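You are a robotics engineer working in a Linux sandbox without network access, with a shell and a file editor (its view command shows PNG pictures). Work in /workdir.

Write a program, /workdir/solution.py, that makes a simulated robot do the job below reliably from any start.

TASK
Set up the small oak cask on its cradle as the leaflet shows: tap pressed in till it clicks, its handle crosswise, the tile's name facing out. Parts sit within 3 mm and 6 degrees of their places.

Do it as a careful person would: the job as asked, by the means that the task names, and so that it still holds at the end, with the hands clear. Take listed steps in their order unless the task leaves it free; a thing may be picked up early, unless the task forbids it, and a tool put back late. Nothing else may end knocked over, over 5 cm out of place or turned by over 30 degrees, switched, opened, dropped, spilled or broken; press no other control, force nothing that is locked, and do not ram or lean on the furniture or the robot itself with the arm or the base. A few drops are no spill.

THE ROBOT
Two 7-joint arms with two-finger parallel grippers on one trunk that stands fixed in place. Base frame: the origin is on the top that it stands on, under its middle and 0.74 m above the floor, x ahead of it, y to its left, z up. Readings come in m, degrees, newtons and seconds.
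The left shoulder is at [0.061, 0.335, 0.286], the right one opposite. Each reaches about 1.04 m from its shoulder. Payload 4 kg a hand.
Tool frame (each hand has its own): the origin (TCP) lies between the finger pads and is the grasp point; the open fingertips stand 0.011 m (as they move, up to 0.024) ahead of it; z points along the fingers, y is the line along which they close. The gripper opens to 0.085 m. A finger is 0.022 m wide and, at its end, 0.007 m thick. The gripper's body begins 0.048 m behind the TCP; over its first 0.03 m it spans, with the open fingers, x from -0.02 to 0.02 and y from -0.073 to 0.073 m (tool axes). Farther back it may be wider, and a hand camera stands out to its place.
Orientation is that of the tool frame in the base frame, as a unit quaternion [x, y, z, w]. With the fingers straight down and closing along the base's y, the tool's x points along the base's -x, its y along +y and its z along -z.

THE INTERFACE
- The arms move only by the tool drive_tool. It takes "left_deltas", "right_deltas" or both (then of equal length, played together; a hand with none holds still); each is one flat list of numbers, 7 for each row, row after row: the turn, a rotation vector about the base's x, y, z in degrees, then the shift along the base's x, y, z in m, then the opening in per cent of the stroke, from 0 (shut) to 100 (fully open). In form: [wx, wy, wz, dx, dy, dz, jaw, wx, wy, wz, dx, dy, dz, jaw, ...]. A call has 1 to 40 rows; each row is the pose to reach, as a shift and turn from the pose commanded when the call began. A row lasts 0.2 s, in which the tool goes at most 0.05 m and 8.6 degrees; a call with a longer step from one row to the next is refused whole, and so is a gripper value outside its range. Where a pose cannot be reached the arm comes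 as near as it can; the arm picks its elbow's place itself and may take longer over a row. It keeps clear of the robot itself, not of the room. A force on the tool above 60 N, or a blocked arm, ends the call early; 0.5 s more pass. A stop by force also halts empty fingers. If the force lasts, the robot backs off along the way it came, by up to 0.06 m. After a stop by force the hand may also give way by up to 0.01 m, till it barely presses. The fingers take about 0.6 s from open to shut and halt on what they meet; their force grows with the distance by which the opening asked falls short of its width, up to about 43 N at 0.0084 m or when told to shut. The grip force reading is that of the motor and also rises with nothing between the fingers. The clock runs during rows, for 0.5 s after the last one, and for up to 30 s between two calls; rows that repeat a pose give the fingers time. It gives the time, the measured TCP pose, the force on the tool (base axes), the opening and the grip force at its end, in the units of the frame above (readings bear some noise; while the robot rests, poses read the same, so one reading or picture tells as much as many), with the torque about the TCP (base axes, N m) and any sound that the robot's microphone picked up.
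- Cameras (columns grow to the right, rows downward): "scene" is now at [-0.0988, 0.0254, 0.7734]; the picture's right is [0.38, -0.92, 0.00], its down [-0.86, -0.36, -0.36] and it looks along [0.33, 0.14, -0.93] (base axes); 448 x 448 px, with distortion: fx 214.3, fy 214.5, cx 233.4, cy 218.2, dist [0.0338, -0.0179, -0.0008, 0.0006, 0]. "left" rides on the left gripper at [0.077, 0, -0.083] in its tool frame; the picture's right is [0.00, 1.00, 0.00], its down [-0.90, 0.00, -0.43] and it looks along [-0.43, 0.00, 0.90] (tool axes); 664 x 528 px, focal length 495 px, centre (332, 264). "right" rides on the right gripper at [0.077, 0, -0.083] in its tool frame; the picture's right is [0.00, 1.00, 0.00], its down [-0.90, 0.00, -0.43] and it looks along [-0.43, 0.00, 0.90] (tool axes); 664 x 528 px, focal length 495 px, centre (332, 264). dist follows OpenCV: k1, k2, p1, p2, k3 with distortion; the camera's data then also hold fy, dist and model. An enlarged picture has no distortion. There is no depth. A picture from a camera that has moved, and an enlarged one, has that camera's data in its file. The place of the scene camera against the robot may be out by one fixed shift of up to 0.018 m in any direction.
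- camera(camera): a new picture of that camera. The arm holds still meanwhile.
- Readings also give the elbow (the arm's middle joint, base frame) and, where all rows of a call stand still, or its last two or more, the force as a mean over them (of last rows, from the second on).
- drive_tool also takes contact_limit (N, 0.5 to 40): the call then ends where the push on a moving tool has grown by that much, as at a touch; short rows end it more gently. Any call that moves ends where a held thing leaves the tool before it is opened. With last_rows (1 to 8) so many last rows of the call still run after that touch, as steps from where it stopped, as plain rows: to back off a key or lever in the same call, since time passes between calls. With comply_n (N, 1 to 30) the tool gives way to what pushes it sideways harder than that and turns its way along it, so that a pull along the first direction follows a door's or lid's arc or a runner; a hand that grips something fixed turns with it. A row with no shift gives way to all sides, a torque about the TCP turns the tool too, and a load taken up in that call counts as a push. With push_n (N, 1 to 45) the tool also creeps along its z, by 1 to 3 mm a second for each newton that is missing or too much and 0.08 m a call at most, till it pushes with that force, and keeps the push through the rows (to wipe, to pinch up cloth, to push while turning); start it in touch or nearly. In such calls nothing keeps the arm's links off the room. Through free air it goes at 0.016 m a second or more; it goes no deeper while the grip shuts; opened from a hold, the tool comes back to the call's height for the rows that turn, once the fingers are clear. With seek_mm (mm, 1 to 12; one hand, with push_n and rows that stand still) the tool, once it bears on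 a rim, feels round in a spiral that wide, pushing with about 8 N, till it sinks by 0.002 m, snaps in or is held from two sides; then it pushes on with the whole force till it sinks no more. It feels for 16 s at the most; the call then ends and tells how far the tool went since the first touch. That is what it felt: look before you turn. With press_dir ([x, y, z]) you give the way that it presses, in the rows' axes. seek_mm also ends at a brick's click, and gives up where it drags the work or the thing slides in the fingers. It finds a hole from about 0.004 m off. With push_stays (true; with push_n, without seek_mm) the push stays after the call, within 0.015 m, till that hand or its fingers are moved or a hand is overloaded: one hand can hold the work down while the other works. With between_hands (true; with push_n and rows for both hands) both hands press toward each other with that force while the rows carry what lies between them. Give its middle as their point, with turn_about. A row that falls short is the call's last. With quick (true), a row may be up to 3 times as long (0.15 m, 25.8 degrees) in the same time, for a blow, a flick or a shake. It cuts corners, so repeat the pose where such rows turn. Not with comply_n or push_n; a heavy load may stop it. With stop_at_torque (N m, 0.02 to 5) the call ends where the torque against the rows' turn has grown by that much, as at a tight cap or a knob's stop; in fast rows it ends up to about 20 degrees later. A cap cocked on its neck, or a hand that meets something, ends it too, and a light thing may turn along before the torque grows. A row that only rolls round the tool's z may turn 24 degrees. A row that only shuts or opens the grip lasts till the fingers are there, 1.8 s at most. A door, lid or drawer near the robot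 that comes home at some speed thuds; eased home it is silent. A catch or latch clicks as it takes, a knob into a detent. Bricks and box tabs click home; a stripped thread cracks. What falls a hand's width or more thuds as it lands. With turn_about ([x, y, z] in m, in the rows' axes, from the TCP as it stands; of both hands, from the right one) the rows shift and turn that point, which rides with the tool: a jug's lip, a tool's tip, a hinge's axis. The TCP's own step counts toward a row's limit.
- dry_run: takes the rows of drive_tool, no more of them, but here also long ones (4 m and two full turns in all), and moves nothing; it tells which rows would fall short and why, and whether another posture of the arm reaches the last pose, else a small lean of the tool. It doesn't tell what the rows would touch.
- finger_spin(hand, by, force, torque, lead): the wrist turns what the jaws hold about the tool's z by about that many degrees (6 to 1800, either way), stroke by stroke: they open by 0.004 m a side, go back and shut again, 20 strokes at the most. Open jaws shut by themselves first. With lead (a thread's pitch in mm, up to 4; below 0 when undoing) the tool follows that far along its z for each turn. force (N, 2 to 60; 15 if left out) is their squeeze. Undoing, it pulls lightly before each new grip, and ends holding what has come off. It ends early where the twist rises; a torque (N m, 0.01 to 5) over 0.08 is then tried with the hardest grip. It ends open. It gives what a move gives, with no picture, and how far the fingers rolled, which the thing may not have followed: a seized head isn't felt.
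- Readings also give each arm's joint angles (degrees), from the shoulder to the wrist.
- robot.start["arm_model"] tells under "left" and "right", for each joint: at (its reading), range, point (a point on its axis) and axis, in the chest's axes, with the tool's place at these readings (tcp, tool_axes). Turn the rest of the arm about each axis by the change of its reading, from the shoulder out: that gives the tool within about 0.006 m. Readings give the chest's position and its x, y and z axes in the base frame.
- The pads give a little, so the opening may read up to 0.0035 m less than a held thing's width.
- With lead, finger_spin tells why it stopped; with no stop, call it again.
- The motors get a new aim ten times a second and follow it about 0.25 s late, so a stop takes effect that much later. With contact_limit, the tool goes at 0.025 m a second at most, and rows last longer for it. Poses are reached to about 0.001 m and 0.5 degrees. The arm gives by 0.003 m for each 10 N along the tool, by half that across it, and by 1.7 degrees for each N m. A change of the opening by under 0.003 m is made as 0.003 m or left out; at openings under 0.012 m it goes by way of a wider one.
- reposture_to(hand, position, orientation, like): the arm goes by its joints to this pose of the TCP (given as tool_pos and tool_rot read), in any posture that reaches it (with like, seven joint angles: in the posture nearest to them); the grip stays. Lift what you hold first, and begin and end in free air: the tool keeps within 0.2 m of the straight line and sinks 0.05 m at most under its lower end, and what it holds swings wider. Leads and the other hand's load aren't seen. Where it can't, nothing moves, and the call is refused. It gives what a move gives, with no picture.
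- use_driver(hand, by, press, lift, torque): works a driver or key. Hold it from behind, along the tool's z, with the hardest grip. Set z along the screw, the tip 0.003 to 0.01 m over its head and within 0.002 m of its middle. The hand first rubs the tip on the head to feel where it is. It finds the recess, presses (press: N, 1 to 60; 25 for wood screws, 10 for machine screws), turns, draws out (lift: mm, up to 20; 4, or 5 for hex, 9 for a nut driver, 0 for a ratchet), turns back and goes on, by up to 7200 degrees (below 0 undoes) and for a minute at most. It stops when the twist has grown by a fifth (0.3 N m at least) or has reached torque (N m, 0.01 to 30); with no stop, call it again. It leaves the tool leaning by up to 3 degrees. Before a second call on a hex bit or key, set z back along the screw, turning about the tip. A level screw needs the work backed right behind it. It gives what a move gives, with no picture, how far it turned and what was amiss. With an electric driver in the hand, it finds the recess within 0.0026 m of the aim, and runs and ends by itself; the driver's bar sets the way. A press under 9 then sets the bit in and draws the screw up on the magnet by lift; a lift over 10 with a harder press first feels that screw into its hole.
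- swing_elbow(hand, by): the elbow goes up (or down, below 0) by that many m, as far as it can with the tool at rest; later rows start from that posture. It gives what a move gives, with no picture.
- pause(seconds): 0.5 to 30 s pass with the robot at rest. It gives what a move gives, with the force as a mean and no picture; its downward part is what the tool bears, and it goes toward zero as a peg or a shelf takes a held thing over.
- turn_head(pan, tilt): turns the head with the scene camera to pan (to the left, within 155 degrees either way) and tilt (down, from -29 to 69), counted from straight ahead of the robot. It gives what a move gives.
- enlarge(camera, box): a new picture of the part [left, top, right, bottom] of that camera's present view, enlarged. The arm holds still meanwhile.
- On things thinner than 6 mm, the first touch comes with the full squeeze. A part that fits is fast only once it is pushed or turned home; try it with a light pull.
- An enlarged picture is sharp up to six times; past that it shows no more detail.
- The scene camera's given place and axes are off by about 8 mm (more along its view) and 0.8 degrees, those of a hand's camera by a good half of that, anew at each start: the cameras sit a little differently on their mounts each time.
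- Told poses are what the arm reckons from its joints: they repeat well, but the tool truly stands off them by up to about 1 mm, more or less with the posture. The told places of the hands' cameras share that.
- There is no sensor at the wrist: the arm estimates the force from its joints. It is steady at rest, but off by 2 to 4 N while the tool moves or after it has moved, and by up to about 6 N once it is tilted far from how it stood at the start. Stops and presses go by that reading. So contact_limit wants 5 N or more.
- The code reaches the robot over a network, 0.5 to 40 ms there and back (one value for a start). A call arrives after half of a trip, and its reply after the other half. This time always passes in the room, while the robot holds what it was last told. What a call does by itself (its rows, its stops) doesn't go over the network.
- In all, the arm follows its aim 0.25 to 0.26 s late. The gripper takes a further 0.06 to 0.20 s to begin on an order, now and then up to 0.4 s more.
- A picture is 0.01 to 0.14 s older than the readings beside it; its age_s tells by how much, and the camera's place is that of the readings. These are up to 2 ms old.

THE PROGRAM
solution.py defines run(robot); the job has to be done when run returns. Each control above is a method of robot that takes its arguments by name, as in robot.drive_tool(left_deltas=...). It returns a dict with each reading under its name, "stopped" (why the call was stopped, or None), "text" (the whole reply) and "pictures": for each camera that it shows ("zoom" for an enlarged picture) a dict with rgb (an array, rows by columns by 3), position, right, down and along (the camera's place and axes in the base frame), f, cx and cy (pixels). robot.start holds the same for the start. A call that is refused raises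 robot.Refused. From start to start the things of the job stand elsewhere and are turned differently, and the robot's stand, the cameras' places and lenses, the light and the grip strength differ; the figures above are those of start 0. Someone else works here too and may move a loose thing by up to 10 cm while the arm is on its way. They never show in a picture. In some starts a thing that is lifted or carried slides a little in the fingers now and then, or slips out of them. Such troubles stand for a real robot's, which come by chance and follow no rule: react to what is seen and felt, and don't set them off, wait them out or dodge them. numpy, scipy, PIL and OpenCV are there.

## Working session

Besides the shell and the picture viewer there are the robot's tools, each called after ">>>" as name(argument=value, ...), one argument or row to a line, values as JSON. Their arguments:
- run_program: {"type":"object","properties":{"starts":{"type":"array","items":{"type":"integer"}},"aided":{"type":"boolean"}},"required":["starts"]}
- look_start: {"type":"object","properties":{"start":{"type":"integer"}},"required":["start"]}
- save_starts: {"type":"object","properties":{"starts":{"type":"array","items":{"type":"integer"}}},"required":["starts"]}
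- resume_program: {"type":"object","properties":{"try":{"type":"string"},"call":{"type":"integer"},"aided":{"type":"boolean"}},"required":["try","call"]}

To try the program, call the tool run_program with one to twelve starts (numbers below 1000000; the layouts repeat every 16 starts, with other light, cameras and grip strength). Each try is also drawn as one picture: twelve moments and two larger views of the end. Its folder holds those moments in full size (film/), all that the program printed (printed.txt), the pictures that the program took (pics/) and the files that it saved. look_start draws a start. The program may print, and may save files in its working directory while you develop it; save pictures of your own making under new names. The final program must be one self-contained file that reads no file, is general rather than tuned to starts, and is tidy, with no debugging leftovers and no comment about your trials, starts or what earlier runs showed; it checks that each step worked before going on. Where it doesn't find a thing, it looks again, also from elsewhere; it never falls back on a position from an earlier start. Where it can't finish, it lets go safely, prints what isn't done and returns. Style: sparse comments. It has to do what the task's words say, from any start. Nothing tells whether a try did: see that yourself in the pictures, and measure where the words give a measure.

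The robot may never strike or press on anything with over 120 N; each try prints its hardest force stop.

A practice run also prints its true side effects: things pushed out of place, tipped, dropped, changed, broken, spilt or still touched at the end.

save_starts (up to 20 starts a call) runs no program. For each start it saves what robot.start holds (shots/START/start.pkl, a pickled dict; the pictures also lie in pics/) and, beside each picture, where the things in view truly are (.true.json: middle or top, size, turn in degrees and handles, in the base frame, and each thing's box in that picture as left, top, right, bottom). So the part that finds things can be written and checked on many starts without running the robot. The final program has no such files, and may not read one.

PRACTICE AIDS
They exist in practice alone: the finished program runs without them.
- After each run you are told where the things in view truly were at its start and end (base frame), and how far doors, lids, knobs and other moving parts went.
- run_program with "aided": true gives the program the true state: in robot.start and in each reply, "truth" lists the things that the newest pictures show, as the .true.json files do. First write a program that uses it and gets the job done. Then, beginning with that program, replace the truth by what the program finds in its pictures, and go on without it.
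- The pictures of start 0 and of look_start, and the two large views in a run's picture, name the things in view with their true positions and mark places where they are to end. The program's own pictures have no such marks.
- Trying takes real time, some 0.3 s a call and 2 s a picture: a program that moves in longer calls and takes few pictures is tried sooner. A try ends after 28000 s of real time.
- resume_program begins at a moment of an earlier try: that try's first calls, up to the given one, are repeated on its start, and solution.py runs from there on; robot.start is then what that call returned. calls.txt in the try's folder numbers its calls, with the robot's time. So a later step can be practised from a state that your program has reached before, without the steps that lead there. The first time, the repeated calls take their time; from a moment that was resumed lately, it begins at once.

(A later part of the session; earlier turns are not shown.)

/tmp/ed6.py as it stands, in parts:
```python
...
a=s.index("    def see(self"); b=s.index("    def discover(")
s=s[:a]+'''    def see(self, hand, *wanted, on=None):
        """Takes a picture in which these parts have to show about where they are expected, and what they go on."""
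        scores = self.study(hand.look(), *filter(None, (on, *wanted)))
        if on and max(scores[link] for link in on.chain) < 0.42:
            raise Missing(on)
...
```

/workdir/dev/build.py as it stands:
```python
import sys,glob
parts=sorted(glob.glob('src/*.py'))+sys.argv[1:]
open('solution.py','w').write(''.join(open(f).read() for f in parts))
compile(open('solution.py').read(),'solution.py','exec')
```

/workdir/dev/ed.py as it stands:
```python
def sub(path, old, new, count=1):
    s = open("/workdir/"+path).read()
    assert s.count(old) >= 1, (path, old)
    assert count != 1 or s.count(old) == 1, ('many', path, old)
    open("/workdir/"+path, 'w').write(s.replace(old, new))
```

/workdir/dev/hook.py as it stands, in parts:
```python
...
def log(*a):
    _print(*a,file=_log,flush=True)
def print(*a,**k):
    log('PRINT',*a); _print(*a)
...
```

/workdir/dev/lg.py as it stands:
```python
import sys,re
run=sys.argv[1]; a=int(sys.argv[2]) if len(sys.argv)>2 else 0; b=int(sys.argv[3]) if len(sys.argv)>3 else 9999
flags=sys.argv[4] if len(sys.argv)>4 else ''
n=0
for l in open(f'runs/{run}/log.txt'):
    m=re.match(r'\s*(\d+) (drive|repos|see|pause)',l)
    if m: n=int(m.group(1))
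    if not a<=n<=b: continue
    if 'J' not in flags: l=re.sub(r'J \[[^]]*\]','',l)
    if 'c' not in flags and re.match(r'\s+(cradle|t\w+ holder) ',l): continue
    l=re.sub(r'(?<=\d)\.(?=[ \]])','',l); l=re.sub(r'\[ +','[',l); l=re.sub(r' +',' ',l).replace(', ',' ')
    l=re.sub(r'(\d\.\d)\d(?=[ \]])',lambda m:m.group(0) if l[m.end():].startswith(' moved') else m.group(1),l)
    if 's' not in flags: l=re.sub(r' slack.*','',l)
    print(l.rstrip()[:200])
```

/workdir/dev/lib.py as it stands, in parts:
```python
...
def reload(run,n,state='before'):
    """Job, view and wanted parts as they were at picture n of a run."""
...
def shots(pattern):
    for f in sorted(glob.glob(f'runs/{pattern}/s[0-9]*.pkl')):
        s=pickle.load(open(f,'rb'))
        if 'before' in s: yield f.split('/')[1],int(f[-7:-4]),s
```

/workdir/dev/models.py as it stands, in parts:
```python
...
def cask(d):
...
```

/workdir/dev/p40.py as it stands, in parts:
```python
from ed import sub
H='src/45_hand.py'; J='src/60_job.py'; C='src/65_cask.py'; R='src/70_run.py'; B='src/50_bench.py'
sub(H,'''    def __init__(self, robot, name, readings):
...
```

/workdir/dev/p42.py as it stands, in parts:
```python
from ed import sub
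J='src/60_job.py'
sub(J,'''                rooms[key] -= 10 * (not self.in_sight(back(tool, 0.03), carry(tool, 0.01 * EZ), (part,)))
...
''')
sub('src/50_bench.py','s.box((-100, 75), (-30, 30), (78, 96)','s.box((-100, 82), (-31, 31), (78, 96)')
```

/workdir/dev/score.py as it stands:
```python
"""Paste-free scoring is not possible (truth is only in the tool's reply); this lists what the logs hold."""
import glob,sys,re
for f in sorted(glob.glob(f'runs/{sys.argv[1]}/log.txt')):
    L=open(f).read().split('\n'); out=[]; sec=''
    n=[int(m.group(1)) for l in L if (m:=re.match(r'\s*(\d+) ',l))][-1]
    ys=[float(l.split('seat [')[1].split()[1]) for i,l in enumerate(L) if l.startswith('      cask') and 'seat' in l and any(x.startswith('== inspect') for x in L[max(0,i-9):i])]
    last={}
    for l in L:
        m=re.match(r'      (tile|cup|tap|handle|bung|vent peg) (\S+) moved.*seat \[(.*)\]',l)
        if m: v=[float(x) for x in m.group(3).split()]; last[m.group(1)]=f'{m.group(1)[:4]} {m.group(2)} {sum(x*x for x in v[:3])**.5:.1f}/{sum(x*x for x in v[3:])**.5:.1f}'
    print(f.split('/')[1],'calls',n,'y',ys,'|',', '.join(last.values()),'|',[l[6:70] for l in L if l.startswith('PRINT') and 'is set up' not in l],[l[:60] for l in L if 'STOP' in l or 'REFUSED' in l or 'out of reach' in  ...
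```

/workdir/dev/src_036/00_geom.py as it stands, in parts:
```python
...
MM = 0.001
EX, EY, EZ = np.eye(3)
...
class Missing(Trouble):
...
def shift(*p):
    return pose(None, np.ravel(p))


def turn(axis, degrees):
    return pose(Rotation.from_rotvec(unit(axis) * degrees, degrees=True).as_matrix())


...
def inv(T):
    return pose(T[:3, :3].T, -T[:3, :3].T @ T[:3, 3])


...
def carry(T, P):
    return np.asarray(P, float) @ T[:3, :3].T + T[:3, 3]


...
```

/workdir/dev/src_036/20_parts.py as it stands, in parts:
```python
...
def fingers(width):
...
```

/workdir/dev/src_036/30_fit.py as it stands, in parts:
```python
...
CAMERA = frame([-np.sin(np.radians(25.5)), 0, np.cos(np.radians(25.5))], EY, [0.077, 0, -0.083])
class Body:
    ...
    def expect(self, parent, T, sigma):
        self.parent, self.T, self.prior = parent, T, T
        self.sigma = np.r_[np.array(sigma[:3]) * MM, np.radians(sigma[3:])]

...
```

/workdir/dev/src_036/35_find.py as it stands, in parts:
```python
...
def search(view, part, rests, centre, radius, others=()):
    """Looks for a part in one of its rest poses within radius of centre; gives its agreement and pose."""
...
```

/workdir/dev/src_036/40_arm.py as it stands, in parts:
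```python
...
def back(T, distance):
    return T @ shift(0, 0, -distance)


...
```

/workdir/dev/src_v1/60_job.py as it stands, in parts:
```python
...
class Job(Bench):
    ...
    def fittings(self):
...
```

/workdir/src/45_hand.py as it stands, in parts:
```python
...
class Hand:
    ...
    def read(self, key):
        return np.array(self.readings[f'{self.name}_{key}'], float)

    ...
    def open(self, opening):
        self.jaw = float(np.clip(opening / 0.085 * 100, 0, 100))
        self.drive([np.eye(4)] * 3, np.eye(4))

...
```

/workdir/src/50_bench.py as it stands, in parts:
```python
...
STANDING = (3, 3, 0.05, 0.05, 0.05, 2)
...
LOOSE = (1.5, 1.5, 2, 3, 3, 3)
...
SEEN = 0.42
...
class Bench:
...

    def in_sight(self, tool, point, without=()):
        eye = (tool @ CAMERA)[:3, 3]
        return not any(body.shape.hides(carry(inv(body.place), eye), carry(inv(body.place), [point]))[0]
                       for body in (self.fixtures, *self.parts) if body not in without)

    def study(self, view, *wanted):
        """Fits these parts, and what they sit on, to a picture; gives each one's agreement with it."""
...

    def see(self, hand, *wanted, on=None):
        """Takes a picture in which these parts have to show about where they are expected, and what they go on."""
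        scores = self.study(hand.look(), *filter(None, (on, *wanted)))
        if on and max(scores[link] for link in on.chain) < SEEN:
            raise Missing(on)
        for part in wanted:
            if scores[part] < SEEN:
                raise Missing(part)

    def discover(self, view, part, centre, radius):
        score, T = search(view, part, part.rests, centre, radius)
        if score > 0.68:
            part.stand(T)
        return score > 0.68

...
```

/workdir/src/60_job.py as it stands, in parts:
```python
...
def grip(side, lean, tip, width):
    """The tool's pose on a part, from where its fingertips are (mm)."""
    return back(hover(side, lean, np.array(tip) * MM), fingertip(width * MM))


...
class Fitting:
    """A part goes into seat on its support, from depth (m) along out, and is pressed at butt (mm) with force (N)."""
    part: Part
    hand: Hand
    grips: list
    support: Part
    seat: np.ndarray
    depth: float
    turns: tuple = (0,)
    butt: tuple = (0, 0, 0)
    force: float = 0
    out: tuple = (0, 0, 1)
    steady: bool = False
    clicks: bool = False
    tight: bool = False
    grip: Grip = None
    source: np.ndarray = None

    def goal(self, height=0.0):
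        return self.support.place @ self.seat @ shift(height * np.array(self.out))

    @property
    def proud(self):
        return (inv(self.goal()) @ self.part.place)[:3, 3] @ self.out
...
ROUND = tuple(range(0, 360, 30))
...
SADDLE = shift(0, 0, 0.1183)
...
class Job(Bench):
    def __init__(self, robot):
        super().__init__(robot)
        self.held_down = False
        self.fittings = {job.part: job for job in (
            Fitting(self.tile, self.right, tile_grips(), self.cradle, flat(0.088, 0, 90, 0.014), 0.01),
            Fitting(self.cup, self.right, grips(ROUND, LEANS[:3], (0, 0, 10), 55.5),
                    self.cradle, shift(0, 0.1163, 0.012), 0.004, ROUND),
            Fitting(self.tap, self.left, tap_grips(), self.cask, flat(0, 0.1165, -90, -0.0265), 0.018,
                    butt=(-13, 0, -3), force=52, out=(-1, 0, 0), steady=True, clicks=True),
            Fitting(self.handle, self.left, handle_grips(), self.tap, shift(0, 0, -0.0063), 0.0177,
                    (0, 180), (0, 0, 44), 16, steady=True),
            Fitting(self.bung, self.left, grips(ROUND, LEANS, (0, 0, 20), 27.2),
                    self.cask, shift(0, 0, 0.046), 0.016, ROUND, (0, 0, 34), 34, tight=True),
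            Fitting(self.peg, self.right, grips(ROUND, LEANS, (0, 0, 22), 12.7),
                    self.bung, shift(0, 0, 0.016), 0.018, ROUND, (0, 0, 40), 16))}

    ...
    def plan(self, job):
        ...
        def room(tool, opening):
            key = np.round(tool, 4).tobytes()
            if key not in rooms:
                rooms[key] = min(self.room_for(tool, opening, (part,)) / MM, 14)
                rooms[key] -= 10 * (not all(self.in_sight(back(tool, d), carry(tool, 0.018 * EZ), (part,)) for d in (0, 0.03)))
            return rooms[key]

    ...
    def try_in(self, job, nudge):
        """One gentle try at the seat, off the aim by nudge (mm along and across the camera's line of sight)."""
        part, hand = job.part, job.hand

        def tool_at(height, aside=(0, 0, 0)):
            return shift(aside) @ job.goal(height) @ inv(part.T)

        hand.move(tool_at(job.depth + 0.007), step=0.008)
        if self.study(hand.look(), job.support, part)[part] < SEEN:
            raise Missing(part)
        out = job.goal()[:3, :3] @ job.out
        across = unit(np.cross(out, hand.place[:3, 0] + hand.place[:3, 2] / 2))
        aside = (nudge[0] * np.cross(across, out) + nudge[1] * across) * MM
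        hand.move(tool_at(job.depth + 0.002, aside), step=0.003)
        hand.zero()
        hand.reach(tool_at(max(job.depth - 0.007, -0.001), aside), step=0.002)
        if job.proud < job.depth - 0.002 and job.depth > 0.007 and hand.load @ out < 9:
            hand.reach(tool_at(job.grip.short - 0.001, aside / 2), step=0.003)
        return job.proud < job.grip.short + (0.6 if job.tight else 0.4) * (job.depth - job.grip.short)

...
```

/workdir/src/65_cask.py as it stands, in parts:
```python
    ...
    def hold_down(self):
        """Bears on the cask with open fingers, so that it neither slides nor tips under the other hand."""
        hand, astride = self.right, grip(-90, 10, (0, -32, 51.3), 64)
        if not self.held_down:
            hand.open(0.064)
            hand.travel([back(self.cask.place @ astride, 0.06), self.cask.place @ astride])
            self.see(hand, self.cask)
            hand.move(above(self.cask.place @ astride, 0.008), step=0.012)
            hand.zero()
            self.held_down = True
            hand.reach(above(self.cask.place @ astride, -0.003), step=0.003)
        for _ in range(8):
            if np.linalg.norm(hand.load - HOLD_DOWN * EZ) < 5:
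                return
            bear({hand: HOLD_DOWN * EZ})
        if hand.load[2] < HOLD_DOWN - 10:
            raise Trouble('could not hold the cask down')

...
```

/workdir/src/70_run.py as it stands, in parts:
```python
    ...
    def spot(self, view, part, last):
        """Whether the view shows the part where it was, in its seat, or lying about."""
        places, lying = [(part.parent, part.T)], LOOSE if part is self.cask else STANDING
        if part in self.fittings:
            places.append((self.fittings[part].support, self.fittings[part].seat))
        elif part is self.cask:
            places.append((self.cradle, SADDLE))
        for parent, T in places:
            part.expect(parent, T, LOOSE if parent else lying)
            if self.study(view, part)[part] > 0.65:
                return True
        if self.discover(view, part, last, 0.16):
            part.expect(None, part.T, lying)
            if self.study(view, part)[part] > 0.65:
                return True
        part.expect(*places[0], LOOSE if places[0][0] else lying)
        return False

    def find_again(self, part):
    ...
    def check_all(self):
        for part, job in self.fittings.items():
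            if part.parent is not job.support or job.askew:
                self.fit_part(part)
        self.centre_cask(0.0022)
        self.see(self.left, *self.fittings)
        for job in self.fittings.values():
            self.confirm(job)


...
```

View /workdir/dev/m.png

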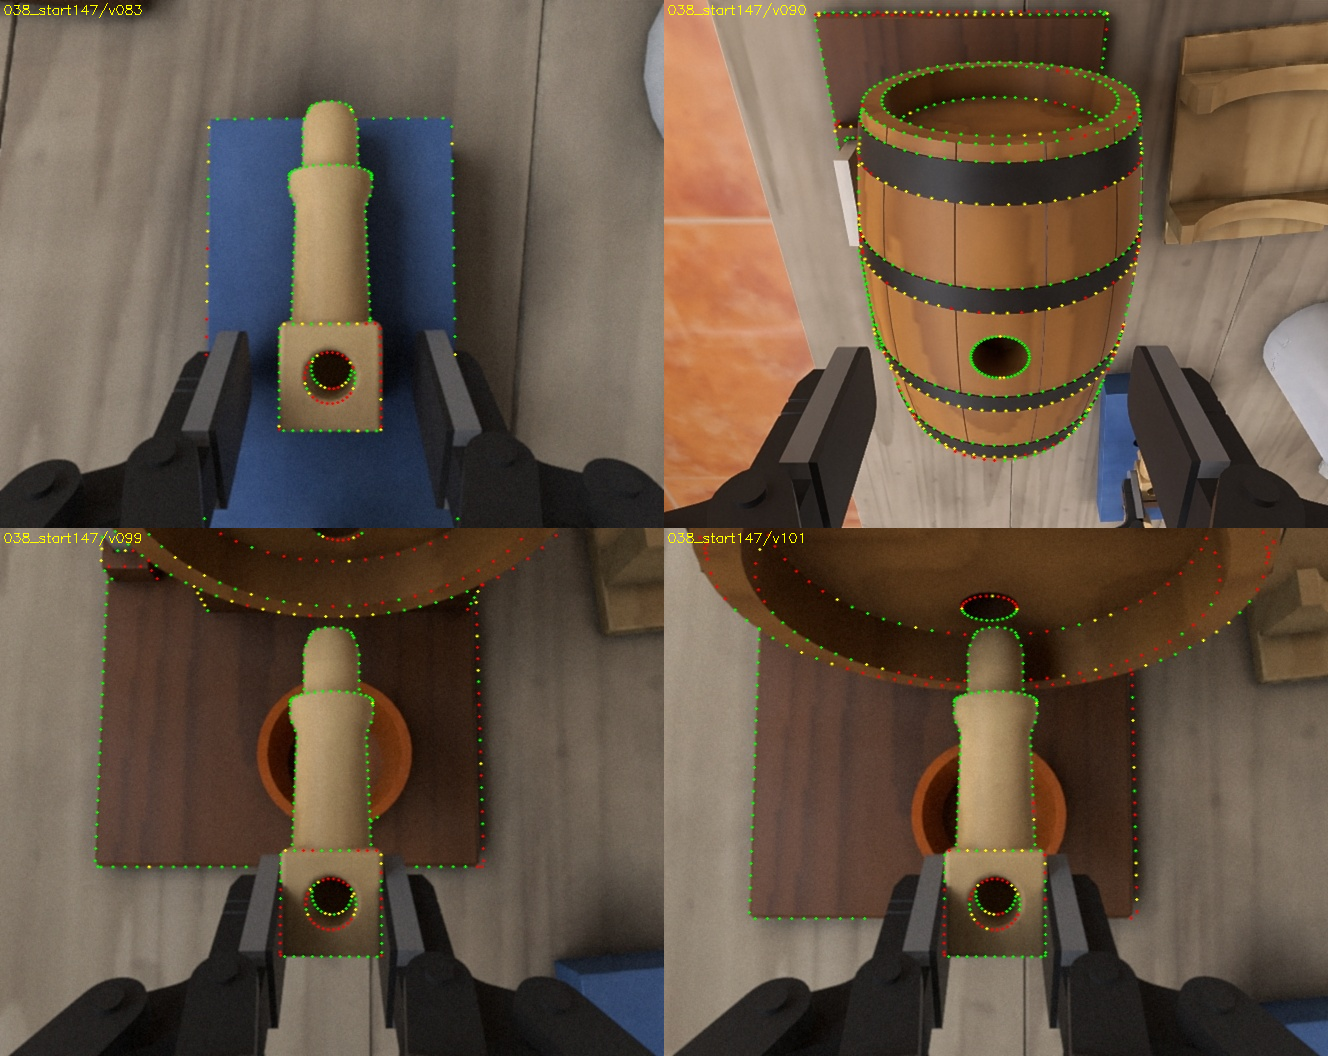

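```bash
cd /workdir && cat > dev/t40.py <<'E'
exec(open('dev/lib.py').read())
import itertools,re
from multiprocessing import Pool
def one(a):
    run,n=a; out=[run[-8:],str(n)]
    j,v,w=reload(run,n); c=j.cask
    s=j.study(v,c,j.tap); out.append('%.2f/%.2f'%(s[c],s[j.cradle]))
    hole0=carry(c.place,(0,0.0657,-0.0265))
    best=None
    for deg in (0,1,2,3,4):
        j,v,w=reload(run,n); c=j.cask
        E=shift(0,-0.036,-0.06)
        c.T=c.T@E@turn(EX,deg)@inv(E); c.prior=c.T
        s=j.study(v,c,j.tap); out.append('%.2f'%s[c])
        if best is None or s[c]>best[0]: best=(s[c],deg,(carry(c.place,(0,0.0657,-0.0265))-hole0)*1e3)
    out.append(str(best[1:]))
    L=open(f'runs/{run}/log.txt').read().split('\n')
    i=[k for k,l in enumerate(L) if l.startswith('== hold_down')][0]; k=[k for k,l in enumerate(L) if l.startswith('== set_in tap')][0]
    ys=[re.search(r'\[([^\]]*)\]',l).group(1).split() for l in L[i:k] if 'drive r' in l]
    P=np.array(ys,float); j,v,w=reload(run,n)
    out.append('hold y '+str(np.round(carry(inv(j.cask.place),P[3:]*MM)[:,1]*1e3,1)))
    return ' '.join(out)
jobs=[]
for run,g in itertools.groupby(shots(sys.argv[1]),key=lambda a:a[0]):
    ns=[n for _,n,s in g if s['wanted']==['cask','tap']]
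    if len(ns)>1: jobs.append((run,ns[1]))
print('\n'.join(Pool(4).map(one,jobs)))
E
python3 dev/t40.py '03[68]*'
```

```text
start128 111 0.70/0.60 0.70 0.62 0.11 0.09 0.17 (0, array([ 0.01, -0.11,  0.26])) hold y [-36.8 -36.2 -35.8 -35.7 -34.7]
start129 98 0.81/0.59 0.86 0.08 0.86 0.07 0.27 (2, array([-0.04,  6.72,  2.92])) hold y [-35.6 -35.5 -35.4 -35.8 -35.8]
start130 107 0.00/0.69 0.00 0.00 0.00 0.00 0.00 (0, array([0., 0., 0.])) hold y [-37.2 -36.7 -36.  -36.6 -36.6 -36.7]
start131 99 0.91/0.98 0.91 0.88 0.61 0.47 0.41 (0, array([ 0.01, -0.02,  0.04])) hold y [-34.6 -34.7 -34.3 -34.3 -34.5 -34.6]
start132 99 0.88/1.00 0.88 0.89 0.54 0.44 0.03 (1, array([-0.04,  0.03,  0.42])) hold y [-36.6 -36.7 -36.4 -36.5 -36.2 -36.1]
start133 98 0.81/0.86 0.86 0.56 0.56 0.16 0.10 (0, array([ 0.  , -0.11, -0.27])) hold y [-35.3 -34.6 -34.4 -34.5 -34.5]
start134 107 0.00/0.68 0.00 0.00 0.00 0.00 0.00 (0, array([-0.03, -1.03,  0.04])) hold y [-34.1 -33.5 -33.2 -33.3 -34.  -34.3]
start135 99 0.81/0.90 0.81 0.78 0.63 0.55 0.50 (0, array([-0.01,  0.08,  0.22])) hold y [-33.8 -32.7 -32.1 -31.6 -31.5 -31.8]
start136 112 0.72/0.64 0.72 0.70 0.14 0.16 0.16 (0, array([ 0.  ,  0.01, -0.01])) hold y [-36.9 -36.3 -35.6 -35.8 -35.8]
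start137 99 0.00/0.65 0.00 0.00 0.00 0.00 0.00 (0, array([0., 0., 0.])) hold y [-35.5 -35.  -34.8 -34.9 -34.8]
start138 98 0.82/0.97 0.83 0.73 0.59 0.45 0.05 (0, array([0.02, 0.  , 0.01])) hold y [-33.8 -34.5 -34.5 -34.8 -34.3]
start139 100 0.87/0.64 0.87 0.82 0.53 0.38 0.06 (0, array([ 0.01, -0.01, -0.13])) hold y [-36.2 -35.7 -35.2 -35.3 -35.4 -35.5]
start140 98 0.54/0.64 0.54 0.58 0.00 0.00 0.00 (1, array([0.17, 2.4 , 1.65])) hold y [-34.8 -35.  -34.9 -34.6 -34.7]
start141 98 0.83/0.64 0.78 0.67 0.81 0.44 0.50 (2, array([-0.27, 15.71,  2.62])) hold y [-35.5 -35.6 -35.1 -35.2 -35.3]
start142 99 0.89/0.93 0.90 0.76 0.52 0.50 0.39 (0, array([-0.02, -0.03, -0.14])) hold y [-35.  -35.2 -35.1 -35.2 -35.1]
start143 99 0.84/0.97 0.85 0.86 0.55 0.50 0.05 (1, array([-0.07,  0.16,  0.75])) hold y [-35.4 -35.4 -35.5 -35.5 -35.6 -35.4]
start145 99 0.85/0.71 0.85 0.92 0.14 0.09 0.22 (1, array([-0.02,  3.88,  1.43])) hold y [-37.7 -37.1 -36.9 -36.8 -36.8 -36.7]
start146 92 0.00/0.63 0.00 0.00 0.00 0.62 0.54 (3, array([-0.09, -4.24,  5.4 ])) hold y [-34.4 -33.9 -33.5 -33.2 -33.2 -33.4 -33.7 -33.7]
start147 101 0.41/0.77 0.41 0.62 0.82 0.79 0.72 (2, array([-0.09,  1.05,  4.05])) hold y [-33.2 -33.4 -33.4 -32.8 -32.9 -36.1 -36.6]
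start148 110 0.89/1.00 0.90 0.90 0.56 0.46 0.07 (0, array([-0.  , -0.02, -0.03])) hold y [-35.4 -34.6 -34.6 -34.7 -35.  -35. ]
start149 98 0.77/0.65 0.77 0.71 0.53 0.42 0.06 (0, array([ 0.02,  0.  , -0.1 ])) hold y [-34.4 -34.2 -33.6 -33.6 -33.7]
start150 98 0.71/0.69 0.71 0.47 0.25 0.61 0.53 (0, array([0.  , 0.03, 0.01])) hold y [-36.2 -35.8 -35.9 -36.  -36.1]
start151 102 0.80/0.71 0.80 0.65 0.55 0.46 0.46 (0, array([ 0.02,  0.02, -0.12])) hold y [-35.  -34.3 -33.6 -33.  -33. ]
```

```bash
cd /workdir && python3 dev/score.py '03[68]*' | cut -c1-230; python3 dev/lg.py 038_start146 44 62 c | cut -c1-150
```

```text
036_start128 calls 231 y [1.05] | tile 0.75 0.1/0.4, cup 0.95 0.8/0.2, tap 0.90 0.7/1.9, hand 0.85 0.7/3.5, bung 0.89 0.2/2.6, vent 0.91 0.4/1.2 | [] ['  161 drive r [235.9  76.8 184.7] F [-0.6, 0.3, -0.1] [-0.3,', '  162 drive r 
036_start129 calls 218 y [0.15] | tile 0.85 0.2/0.2, cup 0.93 0.6/0.3, tap 0.81 0.3/1.1, hand 0.76 0.3/1.2, bung 0.80 0.1/0.6, vent 0.76 0.2/0.5 | [] ['  147 drive r [333.8 129.  187.1] F [0.0, -0.5, -0.5] [-1.2,', '  148 drive r 
036_start130 calls 226 y [1.28] | tile 0.72 0.4/0.8, cup 0.89 0.5/0.4, tap 0.87 0.7/2.7, hand 0.88 0.6/2.3, bung 0.73 0.2/0.2, vent 0.83 0.2/0.3 | ['Trying again: the cup is not where it was expected.'] ['  156 drive r [336.4 128.
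036_start131 calls 221 y [] | tile 0.98 2.0/1.0, cup 0.93 0.9/0.3, tap 0.79 0.3/0.6, hand 0.92 1.2/0.9, bung 0.87 1.6/6.1 | ['Trying again: the bung does not sit right.', 'Trying again: the cask is not where it was expected.', 'Ga
036_start132 calls 218 y [0.13] | tile 0.76 0.1/0.6, cup 0.95 0.7/0.4, tap 0.92 0.5/2.0, hand 0.89 0.4/1.5, bung 0.84 0.2/0.6, vent 0.80 0.2/0.1 | [] ['  148 drive r [284.2 131.5 187.1] F [-0.6, 0.6, 0.5] [-1.4, ']
036_start133 calls 221 y [-0.48] | tile 0.78 0.3/0.6, cup 0.93 0.5/0.5, tap 0.96 0.6/2.1, hand 0.84 0.2/1.2, bung 0.86 0.1/2.5, vent 0.91 0.4/1.3 | [] ['  150 drive r [284.6  79.3 187.6] F [-1.9, -1.4, 0.1] [0.3, ']
036_start134 calls 235 y [0.71] | tile 0.78 0.3/0.7, cup 0.97 0.7/0.3, tap 0.91 0.4/1.3, hand 0.95 0.7/1.6, bung 0.86 0.1/0.9, vent 0.83 0.2/0.3 | ['Trying again: the cup is not where it was expected.'] ['  164 drive r [284.8  78.
036_start135 calls 146 y [] | tile 0.98 0.6/0.4, cup 0.93 0.4/0.3, tap 0.81 0.4/0.2, hand 0.96 1.1/0.6 | ['Trying again: the left hand was stopped on its way.', 'Gave up, since the left hand was stopped on its way. Not done: t'] [
036_start136 calls 232 y [1.52] | tile 0.69 0.1/0.7, cup 0.92 0.6/0.3, tap 0.80 0.4/0.6, hand 0.88 0.3/1.7, bung 0.86 0.5/0.3, vent 0.83 0.3/0.7 | ['Trying again: the cask is not where it was expected.'] ['  160 drive r [233.2  28
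036_start137 calls 232 y [0.73] | tile 0.75 0.4/0.9, cup 0.95 0.8/0.4, tap 0.92 0.4/1.6, hand 0.88 0.3/1.0, bung 0.83 0.3/0.7, vent 0.81 0.3/0.3 | ['Trying again: the vent peg is not where it was expected.'] ['  146 drive r [282.2
036_start138 calls 219 y [1.24] | tile 0.76 0.4/0.7, cup 0.97 0.7/0.4, tap 0.88 0.5/1.6, hand 0.92 0.4/2.0, bung 0.88 0.2/2.1, vent 0.89 0.3/1.1 | [] ['  147 drive r [284.6  79.6 184.5] F [0.6, -0.6, -0.9] [-1.2,', '  149 drive r 
036_start139 calls 225 y [-0.01] | tile 0.95 0.4/1.1, cup 0.94 0.5/0.2, tap 0.81 0.3/2.3, hand 0.82 0.7/2.0, bung 0.86 0.3/0.4, vent 0.85 0.3/0.6 | [] ['  155 drive r [283.4 179.9 188.2] F [2.4, 2.4, -0.8] [-0.4, ']
038_start140 calls 219 y [1.47, 1.57] | tile 0.94 0.2/0.6, cup 0.95 0.4/0.3, tap 0.84 0.6/1.5, hand 0.78 0.4/2.4, bung 0.81 0.2/0.9, vent 0.81 0.4/0.6 | [] []
038_start141 calls 217 y [0.24, 0.2] | tile 0.75 0.3/0.2, cup 0.98 0.4/0.2, tap 0.90 0.5/1.7, hand 0.90 0.6/1.4, bung 0.87 0.3/1.0, vent 0.78 0.3/0.4 | [] []
038_start142 calls 216 y [0.74, 0.75] | tile 0.74 0.2/0.8, cup 0.95 0.5/0.4, tap 0.86 0.5/1.3, hand 0.93 0.5/1.5, bung 0.86 0.1/1.0, vent 0.85 0.2/0.3 | [] []
038_start143 calls 235 y [0.96, 1.08] | tile 0.99 0.3/0.3, cup 0.94 0.2/0.4, tap 0.85 0.4/2.1, hand 0.85 0.4/1.5, bung 0.84 0.4/0.8, vent 0.87 0.3/0.6 | ['Trying again: the vent peg is not where it was expected.'] []
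038_start144 calls 247 y [] | tile 1.00 0.8/0.8 | ['Trying again: the cup did not go in.', 'Trying again: the cup did not go in.', 'Trying again: the cup did not go in.', 'Trying again: the cup did not go in.', 'Gave up, since the
038_start145 calls 219 y [-0.17, -0.18] | tile 0.77 0.2/0.4, cup 0.97 0.7/0.3, tap 0.92 0.4/2.1, hand 0.85 0.7/1.5, bung 0.85 0.2/0.6, vent 0.80 0.2/0.4 | [] []
038_start146 calls 212 y [1.09, 1.25] | tile 0.72 0.5/0.6, cup 0.43 2.6/5.2, tap 0.90 0.6/2.1, hand 0.87 0.5/1.5, bung 0.80 0.2/0.1, vent 0.81 0.3/0.4 | ['Trying again: the cup is not where it was expected.', 'Trying again: the cu
038_start147 calls 256 y [1.69, 0.68, 0.66] | tile 0.87 0.1/0.3, cup 0.85 0.8/0.3, tap 0.92 0.3/1.8, hand 0.79 0.1/1.9, bung 0.83 0.2/0.5, vent 0.81 0.2/0.6 | [] []
038_start148 calls 230 y [0.81, 1.02] | tile 0.77 0.1/0.8, cup 0.96 0.2/0.3, tap 0.85 0.6/2.1, hand 0.88 0.5/1.6, bung 0.85 0.4/0.6, vent 0.89 0.2/0.2 | ['Trying again: the cup is not where it was expected.'] []
038_start149 calls 219 y [0.22, 0.13] | tile 0.75 0.3/0.3, cup 0.96 0.7/0.3, tap 0.96 0.5/2.8, hand 0.82 0.5/2.0, bung 0.84 0.2/0.5, vent 0.80 0.3/0.2 | [] []
038_start150 calls 219 y [-0.15, -0.24] | tile 0.79 0.1/0.6, cup 0.95 0.6/0.3, tap 0.92 0.4/1.7, hand 0.80 0.4/1.2, bung 0.78 0.2/0.8, vent 0.80 0.2/0.6 | [] []
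038_start151 calls 221 y [0.93, 0.87] | tile 0.74 0.1/0.4, cup 0.94 0.6/0.4, tap 0.87 0.7/2.2, hand 0.93 0.5/0.7, bung 0.87 0.4/0.3, vent 0.89 0.1/0.2 | [] []
 44 repos r [399.8 -250.1 300.5] F [-0.4 -1.9 0.6] [-0.5 0.7 -0.9] w 21.6 g 0.2
== find_again cup 44
 45 repos r [351.3 10.1 311.6] F [-0.4 -1.7 0.5] [-1.1 -2.2 -1.7] w 21.6 g 0.1
46 see r
 cup 0.07 moved [0 0 0 0 0 0]
46 see r
 cradle 0.83 moved [-0.5 -0.1 0 -0 -0 -0.0]
 cup 0.66 moved [-0.8 -1.3 -1.2 1.4 -0.3 -0.0] seat [-0.4 -1.2 -1.2 1.4 -0.3 -0 ]
 47 repos r [400 -250.4 300.4] F [-0.5 -1.8 0.5] [-0.1 -0.7 -0.3] w 21.6 g 0.1
== fit_part cup 47
== seat_cask 47
== take_cask 47
== plan_cask 47
 slew 30
 48 drive r [400 -250.2 300.3] F [-0.6 -1.6 0.4] [-0.1 -0.8 -0.3] w 24.8 g 0.0
 49 repos r [343.3 79.6 293 ] F [-0.4 -1.5 0.6] [0.4 -1.9 -3.2] w 24.8 g 0.1
 50 repos l [394.2 337.2 297.6] F [-1.4 0.1 0.7] [0.3 -1.7 -3.0] w 85.3 g 0.0
 51 drive r [202.1 64.8 197.8] F [-1.4 -0.1 0.6] [2.8 -2.3 -1.2] w 24.8 g 0.1
52 see r
 cask 0.74 moved [0.2 -0.6 0.1 0.0 -0 0.4 ]
 53 drive r [202.8 65 123.8] F [-1.6 0.1 0.5] [2.0 -3.8 -1.4] w 24.8 g 0.1
54 see r
 cask 0.74 moved [1.0 0.1 -0.0 0 -0 -0.5 ]
 55 drive r [190.3 84 123 ] F [-1.5 0.0 0.4] [3.8 -6.0 -0.9] w 24.8 g 0.0
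56 see r
 cask 0.77 moved [-0.3 0.1 -0.0 0.0 0 0.0]
 57 drive r [189.9 84.7 122.8] F [-1.6 -0.2 0.6] [3.0 -3.5 -1.4] w 10.0 g 46.9
== carry_cask 57
 58 drive r [171.9 111.3 203.7] F [-1.3 0.0 0.4] [2.7 -1.9 -8.1] w 9.7 g 46.9
 59 drive r [342.6 135.9 243.7] F [-1.6 0.0 0.4] [1.0 -0.2 -7.6] w 8.1 g 46.8
60 see l
 cradle 0.83 moved [0.3 -0.2 -0 -0 -0 -0.1]
 cask 0.94 moved [2.5 6.0 -1.2 -1.7 -1.5 -1.3] inhand [38.5 64.5 77.8]
 61 drive r [343.5 83.6 181.1] F [-1.6 0.0 0.6] [0.8 -1.4 -3.9] w 7.6 g 46.3
62 see l
 cradle 0.84 moved [-0.0 -0.9 -0 0 -0 0 ]
 cask 0.92 moved [-0.2 -1.4 -1.5 -1.7 0.1 0.2] inhand [41.4 57.6 83.6]
```

```bash
cd /workdir && cat > dev/p43.py <<'E'
from ed import sub
J='src/60_job.py'
sub(J,'''    """A part goes into seat on its support, from depth (m) along out, and is pressed at butt (mm) with force (N)."""''',
'''    """A part goes into seat on its support, from depth (m) along out, and is pressed at butt (mm) with force (N).

    It counts as set in once no more than the share spare of that depth is left.
    """''')
sub(J,"    tight: bool = False\n","    spare: float = 0.4\n")
sub(J,"0.004, ROUND),","0.004, ROUND, spare=0.85),")
sub(J,"34, tight=True)","34, spare=0.6)")
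sub(J,"(0.6 if job.tight else 0.4) *","job.spare *")
sub(J,'''                rooms[key] -= 10 * (not all(self.in_sight(back(tool, d), carry(tool, 0.018 * EZ), (part,)) for d in (0, 0.03)))
''','''                rooms[key] -= 10 * (not self.in_sight(tool, part))
''')
B='src/50_bench.py'
sub(B,'''    def in_sight(self, tool, point, without=()):
        eye = (tool @ CAMERA)[:3, 3]
        return not any(body.shape.hides(carry(inv(body.place), eye), carry(inv(body.place), [point]))[0]
                       for body in (self.fixtures, *self.parts) if body not in without)
''','''    def in_sight(self, tool, part):
        """Whether a hand's camera has a free view of the part between its fingers."""
        def hides(body, behind, ahead):
            M = inv(body.place)
            return body.shape.hides((M @ back(tool, behind) @ CAMERA)[:3, 3], carry(M @ tool, [ahead * EZ]))[0]

        return not (hides(self.fixtures, 0, 0.04) or any(hides(body, 0.03, 0.01) for body in self.parts if body is not part))
''')
sub(B,'''    def see(self, hand, *wanted, on=None):''','''    def see(self, hand, *wanted, on=None, least=SEEN):''')
sub(B,'''            if scores[part] < SEEN:
                raise Missing(part)''','''            if scores[part] < least:
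                raise Missing(part)''')
C='src/65_cask.py'
sub(C,"grip(-90, 10, (0, -32, 51.3), 64)","grip(-90, 10, (0, -22, 52.6), 64)")
R='src/70_run.py'
sub(R,'''        places, lying = [(part.parent, part.T)], LOOSE if part is self.cask else STANDING
        if part in self.fittings:
            places.append((self.fittings[part].support, self.fittings[part].seat))
        elif part is self.cask:
            places.append((self.cradle, SADDLE))
        for parent, T in places:
            part.expect(parent, T, LOOSE if parent else lying)
            if self.study(view, part)[part] > 0.65:
                return True
        if self.discover(view, part, last, 0.16):
            part.expect(None, part.T, lying)
            if self.study(view, part)[part] > 0.65:
                return True
        part.expect(*places[0], LOOSE if places[0][0] else lying)
        return False
''','''        def assume(parent, T):
            part.expect(parent, T, LOOSE if parent or part is self.cask else STANDING)

        def test(parent, T):
            assume(parent, T)
            return self.study(view, part)[part], parent, part.T

        places = [(part.parent, part.T)]
        job = self.fittings.get(part)
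        if job and np.linalg.norm((job.goal()[:3, 3] - last)[:2]) < 0.05:
            places.append((job.support, job.seat))
        elif part is self.cask:
            places.append((self.cradle, SADDLE))
        results = [test(*place) for place in places]
        if max(map(itemgetter(0), results)) < 0.8 and self.discover(view, part, last, 0.16):
            results.append(test(None, part.T))
        score, *place = max(results, key=itemgetter(0))
        assume(*(place if score > 0.65 else places[0]))
        return score > 0.65
''')
sub(R,"self.see(self.left, *self.fittings)","self.see(self.left, *self.fittings, least=0.55)")
E
cp -r src dev/src_038 && PYTHONPATH=dev python3 dev/p43.py && grep -n "in_sight" -r src dev/t15.py; grep -n "def in_sight" -A6 dev/src_036/50_bench.py; grep -n "in_sight" dev/src_036/60_job.py; cat dev/t15.py
```

```text
src/60_job.py:188:                rooms[key] -= 10 * (not self.in_sight(tool, part))
src/50_bench.py:90:    def in_sight(self, tool, part):
88:    def in_sight(self, tool, point, without=()):
89-        eye = (tool @ CAMERA)[:3, 3]
90-        return not any(part.shape.hides(*carry(inv(part.place), [eye]), carry(inv(part.place), [point]))[0]
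91-                       for part in self.parts if part not in without)
92-
93-    def study(self, view, *wanted):
94-        """Fits these parts, and what they sit on, to a picture; gives each one's agreement with it."""
178:                rooms[key] -= 10 * (not self.in_sight(back(tool, 0.03), carry(tool, 0.01 * EZ), (part,)))
exec(open('dev/lib.py').read())
def mkjob(i):
    class R: pass
    r=R(); r.start=pickle.load(open(f'shots/{i}/start.pkl','rb')); T={}
    for f in glob.glob(f'shots/{i}/pics/*.true.json'):
        for t in json.load(open(f))['things']: T[t['name']]=t
    if i==11: T['tile holder']=dict(centre=[.133,-.044,0],yaw=96)
    j=Job(r)
    for n in ('cradle','cask','cup','tile_holder','tap_holder'): getattr(j,n).T=truthpose(n,T[NAMES[n]])
    return j
def raw(j,T,w,p):
    P,W=hull(w); P=carry(T,P); return '%.0f/%.0f'%tuple(j.clearance(P[m],(p,))*1e3 for m in (W>1,W==1))
def put(j,p):
    f=j.fittings[p]; p.expect(f.support,f.seat,SEATED)
if __name__=='__main__':
  for i in map(int,sys.argv[1:]):
    j=mkjob(i); out=[]
    for p in (j.tile,j.cup,j.cask,j.tap,j.handle,j.bung,j.peg):
        try:
            if p is j.cask:
                h,path=j.plan_cask(); out.append(f'cask {round(angle(h[:3,2],EY))} room {j.room_along(path[:3],0.024)*1e3:.0f} {j.room_along(path[2:4],0.024)*1e3:.0f} w {j.right.arm.follow(path)[1]:.0f}')
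            else:
                f=j.fittings[p]; r=j.plan(f); h=f.grip.hold
                out.append(f"{p.name[-4:]} {yaw_of(r[1]):.0f}>{yaw_of(r[5]):.0f} L{angle(h[:3,2],-EZ):.0f} R{np.degrees(np.arcsin(h[2,1])):.0f} {raw(j,r[1],f.grip.opening,p)} {raw(j,r[5],f.grip.opening,p)} w{f.hand.arm.follow(r)[1]:.0f}".replace(' R0','').replace(' R-0','').replace(' L0',''))
        except Trouble as e: out.append('!!'+str(e))
        if p is j.cask: p.expect(j.cradle,SADDLE,SEATED)
        else: put(j,p)
    print(i,' | '.join(out))
```

```bash
cd /workdir && cat > dev/p44.py <<'E'
from ed import sub
J='src/60_job.py'
sub(J,"the share spare of that depth","the share leeway of that depth")
sub(J,"    spare: float = 0.4\n","    leeway: float = 0.4\n")
sub(J,"spare=0.85","leeway=0.85")
sub(J,"spare=0.6","leeway=0.6")
sub(J,"job.spare *","job.leeway *")
E
PYTHONPATH=dev python3 dev/p44.py; for g in "0 1 2 3" "4 5 6 7" "8 9 10 11" "12 13 14 15"; do python3 dev/t15.py $g > /tmp/t15_${g// /_}.txt 2>&1 & done; wait; cat /tmp/t15_0_1_2_3.txt /tmp/t15_4_5_6_7.txt /tmp/t15_8_9_10_11.txt /tmp/t15_12_13_14_15.txt; cat dev/e14.py; ls dev/e*.py
```

```text
0 tile 103>90 L15 8/21 8/6 w15 | cup 65>60 L15 14/21 15/30 w15 | cask 40 room 8 7 w 7 | tap 112>95 L25 R-15 1/21 5/4 w9 | ndle 17>-0 L15 15/21 21/2 w15 | bung 47>60 L15 11/30 8/30 w15 |  peg 103>90 13/25 6/29 w15
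1 tile 58>90 L15 8/28 8/6 w15 | cup 62>60 16/30 17/18 w15 | cask 30 room 27 7 w 13 | tap 110>90 L20 6/20 29/21 w15 | ndle 110>90 13/30 17/16 w15 | bung 110>120 14/30 10/30 w15 |  peg 58>60 13/30 6/29 w15
2 tile 127>90 10/19 10/16 w15 | cup -98>-90 16/30 17/18 w15 | cask 30 room 18 7 w 11 | tap 111>90 L20 6/20 29/21 w15 | ndle 111>90 13/30 17/16 w15 | bung 111>120 14/30 10/30 w15 |  peg 7>-0 13/13 6/29 w15
3 tile 73>90 10/30 10/16 w15 | cup 111>120 16/30 17/18 w15 | cask 30 room 8 7 w 13 | tap -84>-90 L30 5/15 27/20 w12 | ndle 96>90 L15 11/30 17/29 w12 | bung 66>60 L15 11/30 8/30 w15 |  peg 103>90 13/30 6/29 w15
4 tile 76>90 L15 8/30 8/6 w15 | cup 127>120 16/16 17/18 w15 | cask 30 room 30 7 w 13 | tap -73>-90 L30 5/15 27/20 w6 | ndle 107>90 13/30 17/16 w9 | bung 107>120 14/30 10/30 w15 |  peg 76>90 13/30 6/29 w15
5 tile 101>90 10/30 10/16 w8 | cup 68>60 16/25 17/18 w15 | cask 35 room 14 7 w 10 | tap -61>-90 L35 4/11 28/26 w-2 | ndle 119>90 L30 8/23 17/29 w3 | bung 29>30 L15 11/30 6/30 w15 |  peg 101>90 13/30 6/29 w15
6 tile 114>90 L15 8/28 8/6 w9 | cup 128>120 16/29 17/18 w15 | cask 30 room 28 7 w 6 | tap 61>90 L20 6/20 29/21 w0 | ndle 61>90 L10 12/30 17/26 w8 | bung 61>60 14/30 10/30 w15 |  peg 114>120 13/22 6/29 w9
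7 tile 88>90 10/30 10/16 w10 | cup 69>60 16/30 17/18 w15 | cask 30 room 8 7 w 13 | tap 132>95 L25 R-15 1/21 5/4 w9 | ndle 37>-0 L15 15/21 21/2 w14 | bung 67>60 L15 11/30 8/30 w15 |  peg 118>120 13/27 6/29 w15
8 tile 74>90 L30 5/18 5/5 w15 | cup 106>120 16/30 17/18 w15 | cask 15 room 10 5 w 2 | tap 132>94 L21 R-15 2/22 7/1 w11 | ndle 128>90 L10 12/30 17/6 w3 | bung 38>30 L15 11/30 6/30 w15 |  peg 104>90 L15 11/21 5/26 w15
9 tile 86>90 L15 8/11 8/6 w15 | cup -53>-60 16/28 17/18 w15 | cask 35 room 7 7 w 12 | tap 115>90 L15 7/23 29/17 w1 | ndle 115>90 13/30 17/16 w14 | bung -95>-90 14/30 11/30 w15 |  peg 116>120 13/22 6/29 w15
10 tile 110>90 L30 5/18 5/5 w10 | cup 103>90 16/30 17/28 w15 | cask 30 room 18 7 w 14 | tap -55>-90 L40 3/6 29/29 w-2 | ndle -55>90 L15 11/30 17/29 w3 | bung 35>30 L15 11/30 6/30 w15 |  peg 80>90 L15 11/25 5/26 w15
11 tile 96>90 10/26 10/16 w10 | cup 96>90 16/20 17/28 w11 | cask 35 room 12 7 w 12 | tap -71>-90 L30 5/15 27/20 w14 | ndle 109>90 13/30 17/16 w8 | bung 109>120 14/30 10/30 w15 |  peg 156>150 13/15 6/29 w15
12 tile 115>90 L15 8/30 8/6 w8 | cup 124>120 16/30 17/18 w15 | cask 30 room 18 7 w 9 | tap 59>90 L20 6/20 29/21 w0 | ndle 59>90 13/30 17/16 w9 | bung 59>60 14/30 10/30 w15 |  peg 115>120 13/30 6/29 w8
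13 tile 67>90 L15 8/30 8/6 w15 | cup 102>90 16/30 17/28 w15 | cask 30 room 8 7 w 6 | tap 95>90 L15 7/23 29/17 w1 | ndle 95>90 L10 12/30 17/26 w7 | bung 95>90 14/30 11/30 w12 |  peg 97>90 13/30 6/29 w15
14 tile 84>90 L15 8/15 8/6 w15 | cup -63>-60 16/28 17/18 w15 | cask 50 room 9 7 w 8 | tap -69>-90 L30 5/15 27/20 w-0 | ndle 111>90 L15 11/30 17/29 w5 | bung 51>60 L15 11/30 8/30 w15 |  peg 174>180 13/16 6/29 w15
15 tile 95>90 10/23 10/16 w11 | cup 67>60 16/17 17/18 w11 | cask 55 room 4 4 w 8 | tap -110>-90 L30 5/15 27/20 w12 | ndle 70>90 13/30 17/16 w8 | bung 70>60 14/30 10/30 w15 |  peg -175>180 13/21 6/29 w15

def run(robot):
    j=restore(robot)
    try:
        j.insist(j.seat_cask); j.inspect(j.cask)
    except Trouble as e: print(e); j.left.look()
dev/e1.py
dev/e10.py
dev/e11.py
dev/e12.py
dev/e13.py
dev/e14.py
dev/e2.py
dev/e20.py
dev/e3.py
dev/e30.py
dev/e32.py
dev/e33.py
dev/e35.py
dev/e4.py
dev/e5.py
dev/e6.py
dev/e7.py
dev/e8.py
dev/e9.py
dev/ed.py
```

```bash
cd /workdir && python3 dev/build.py dev/hook.py
```

```text
(no output)
```

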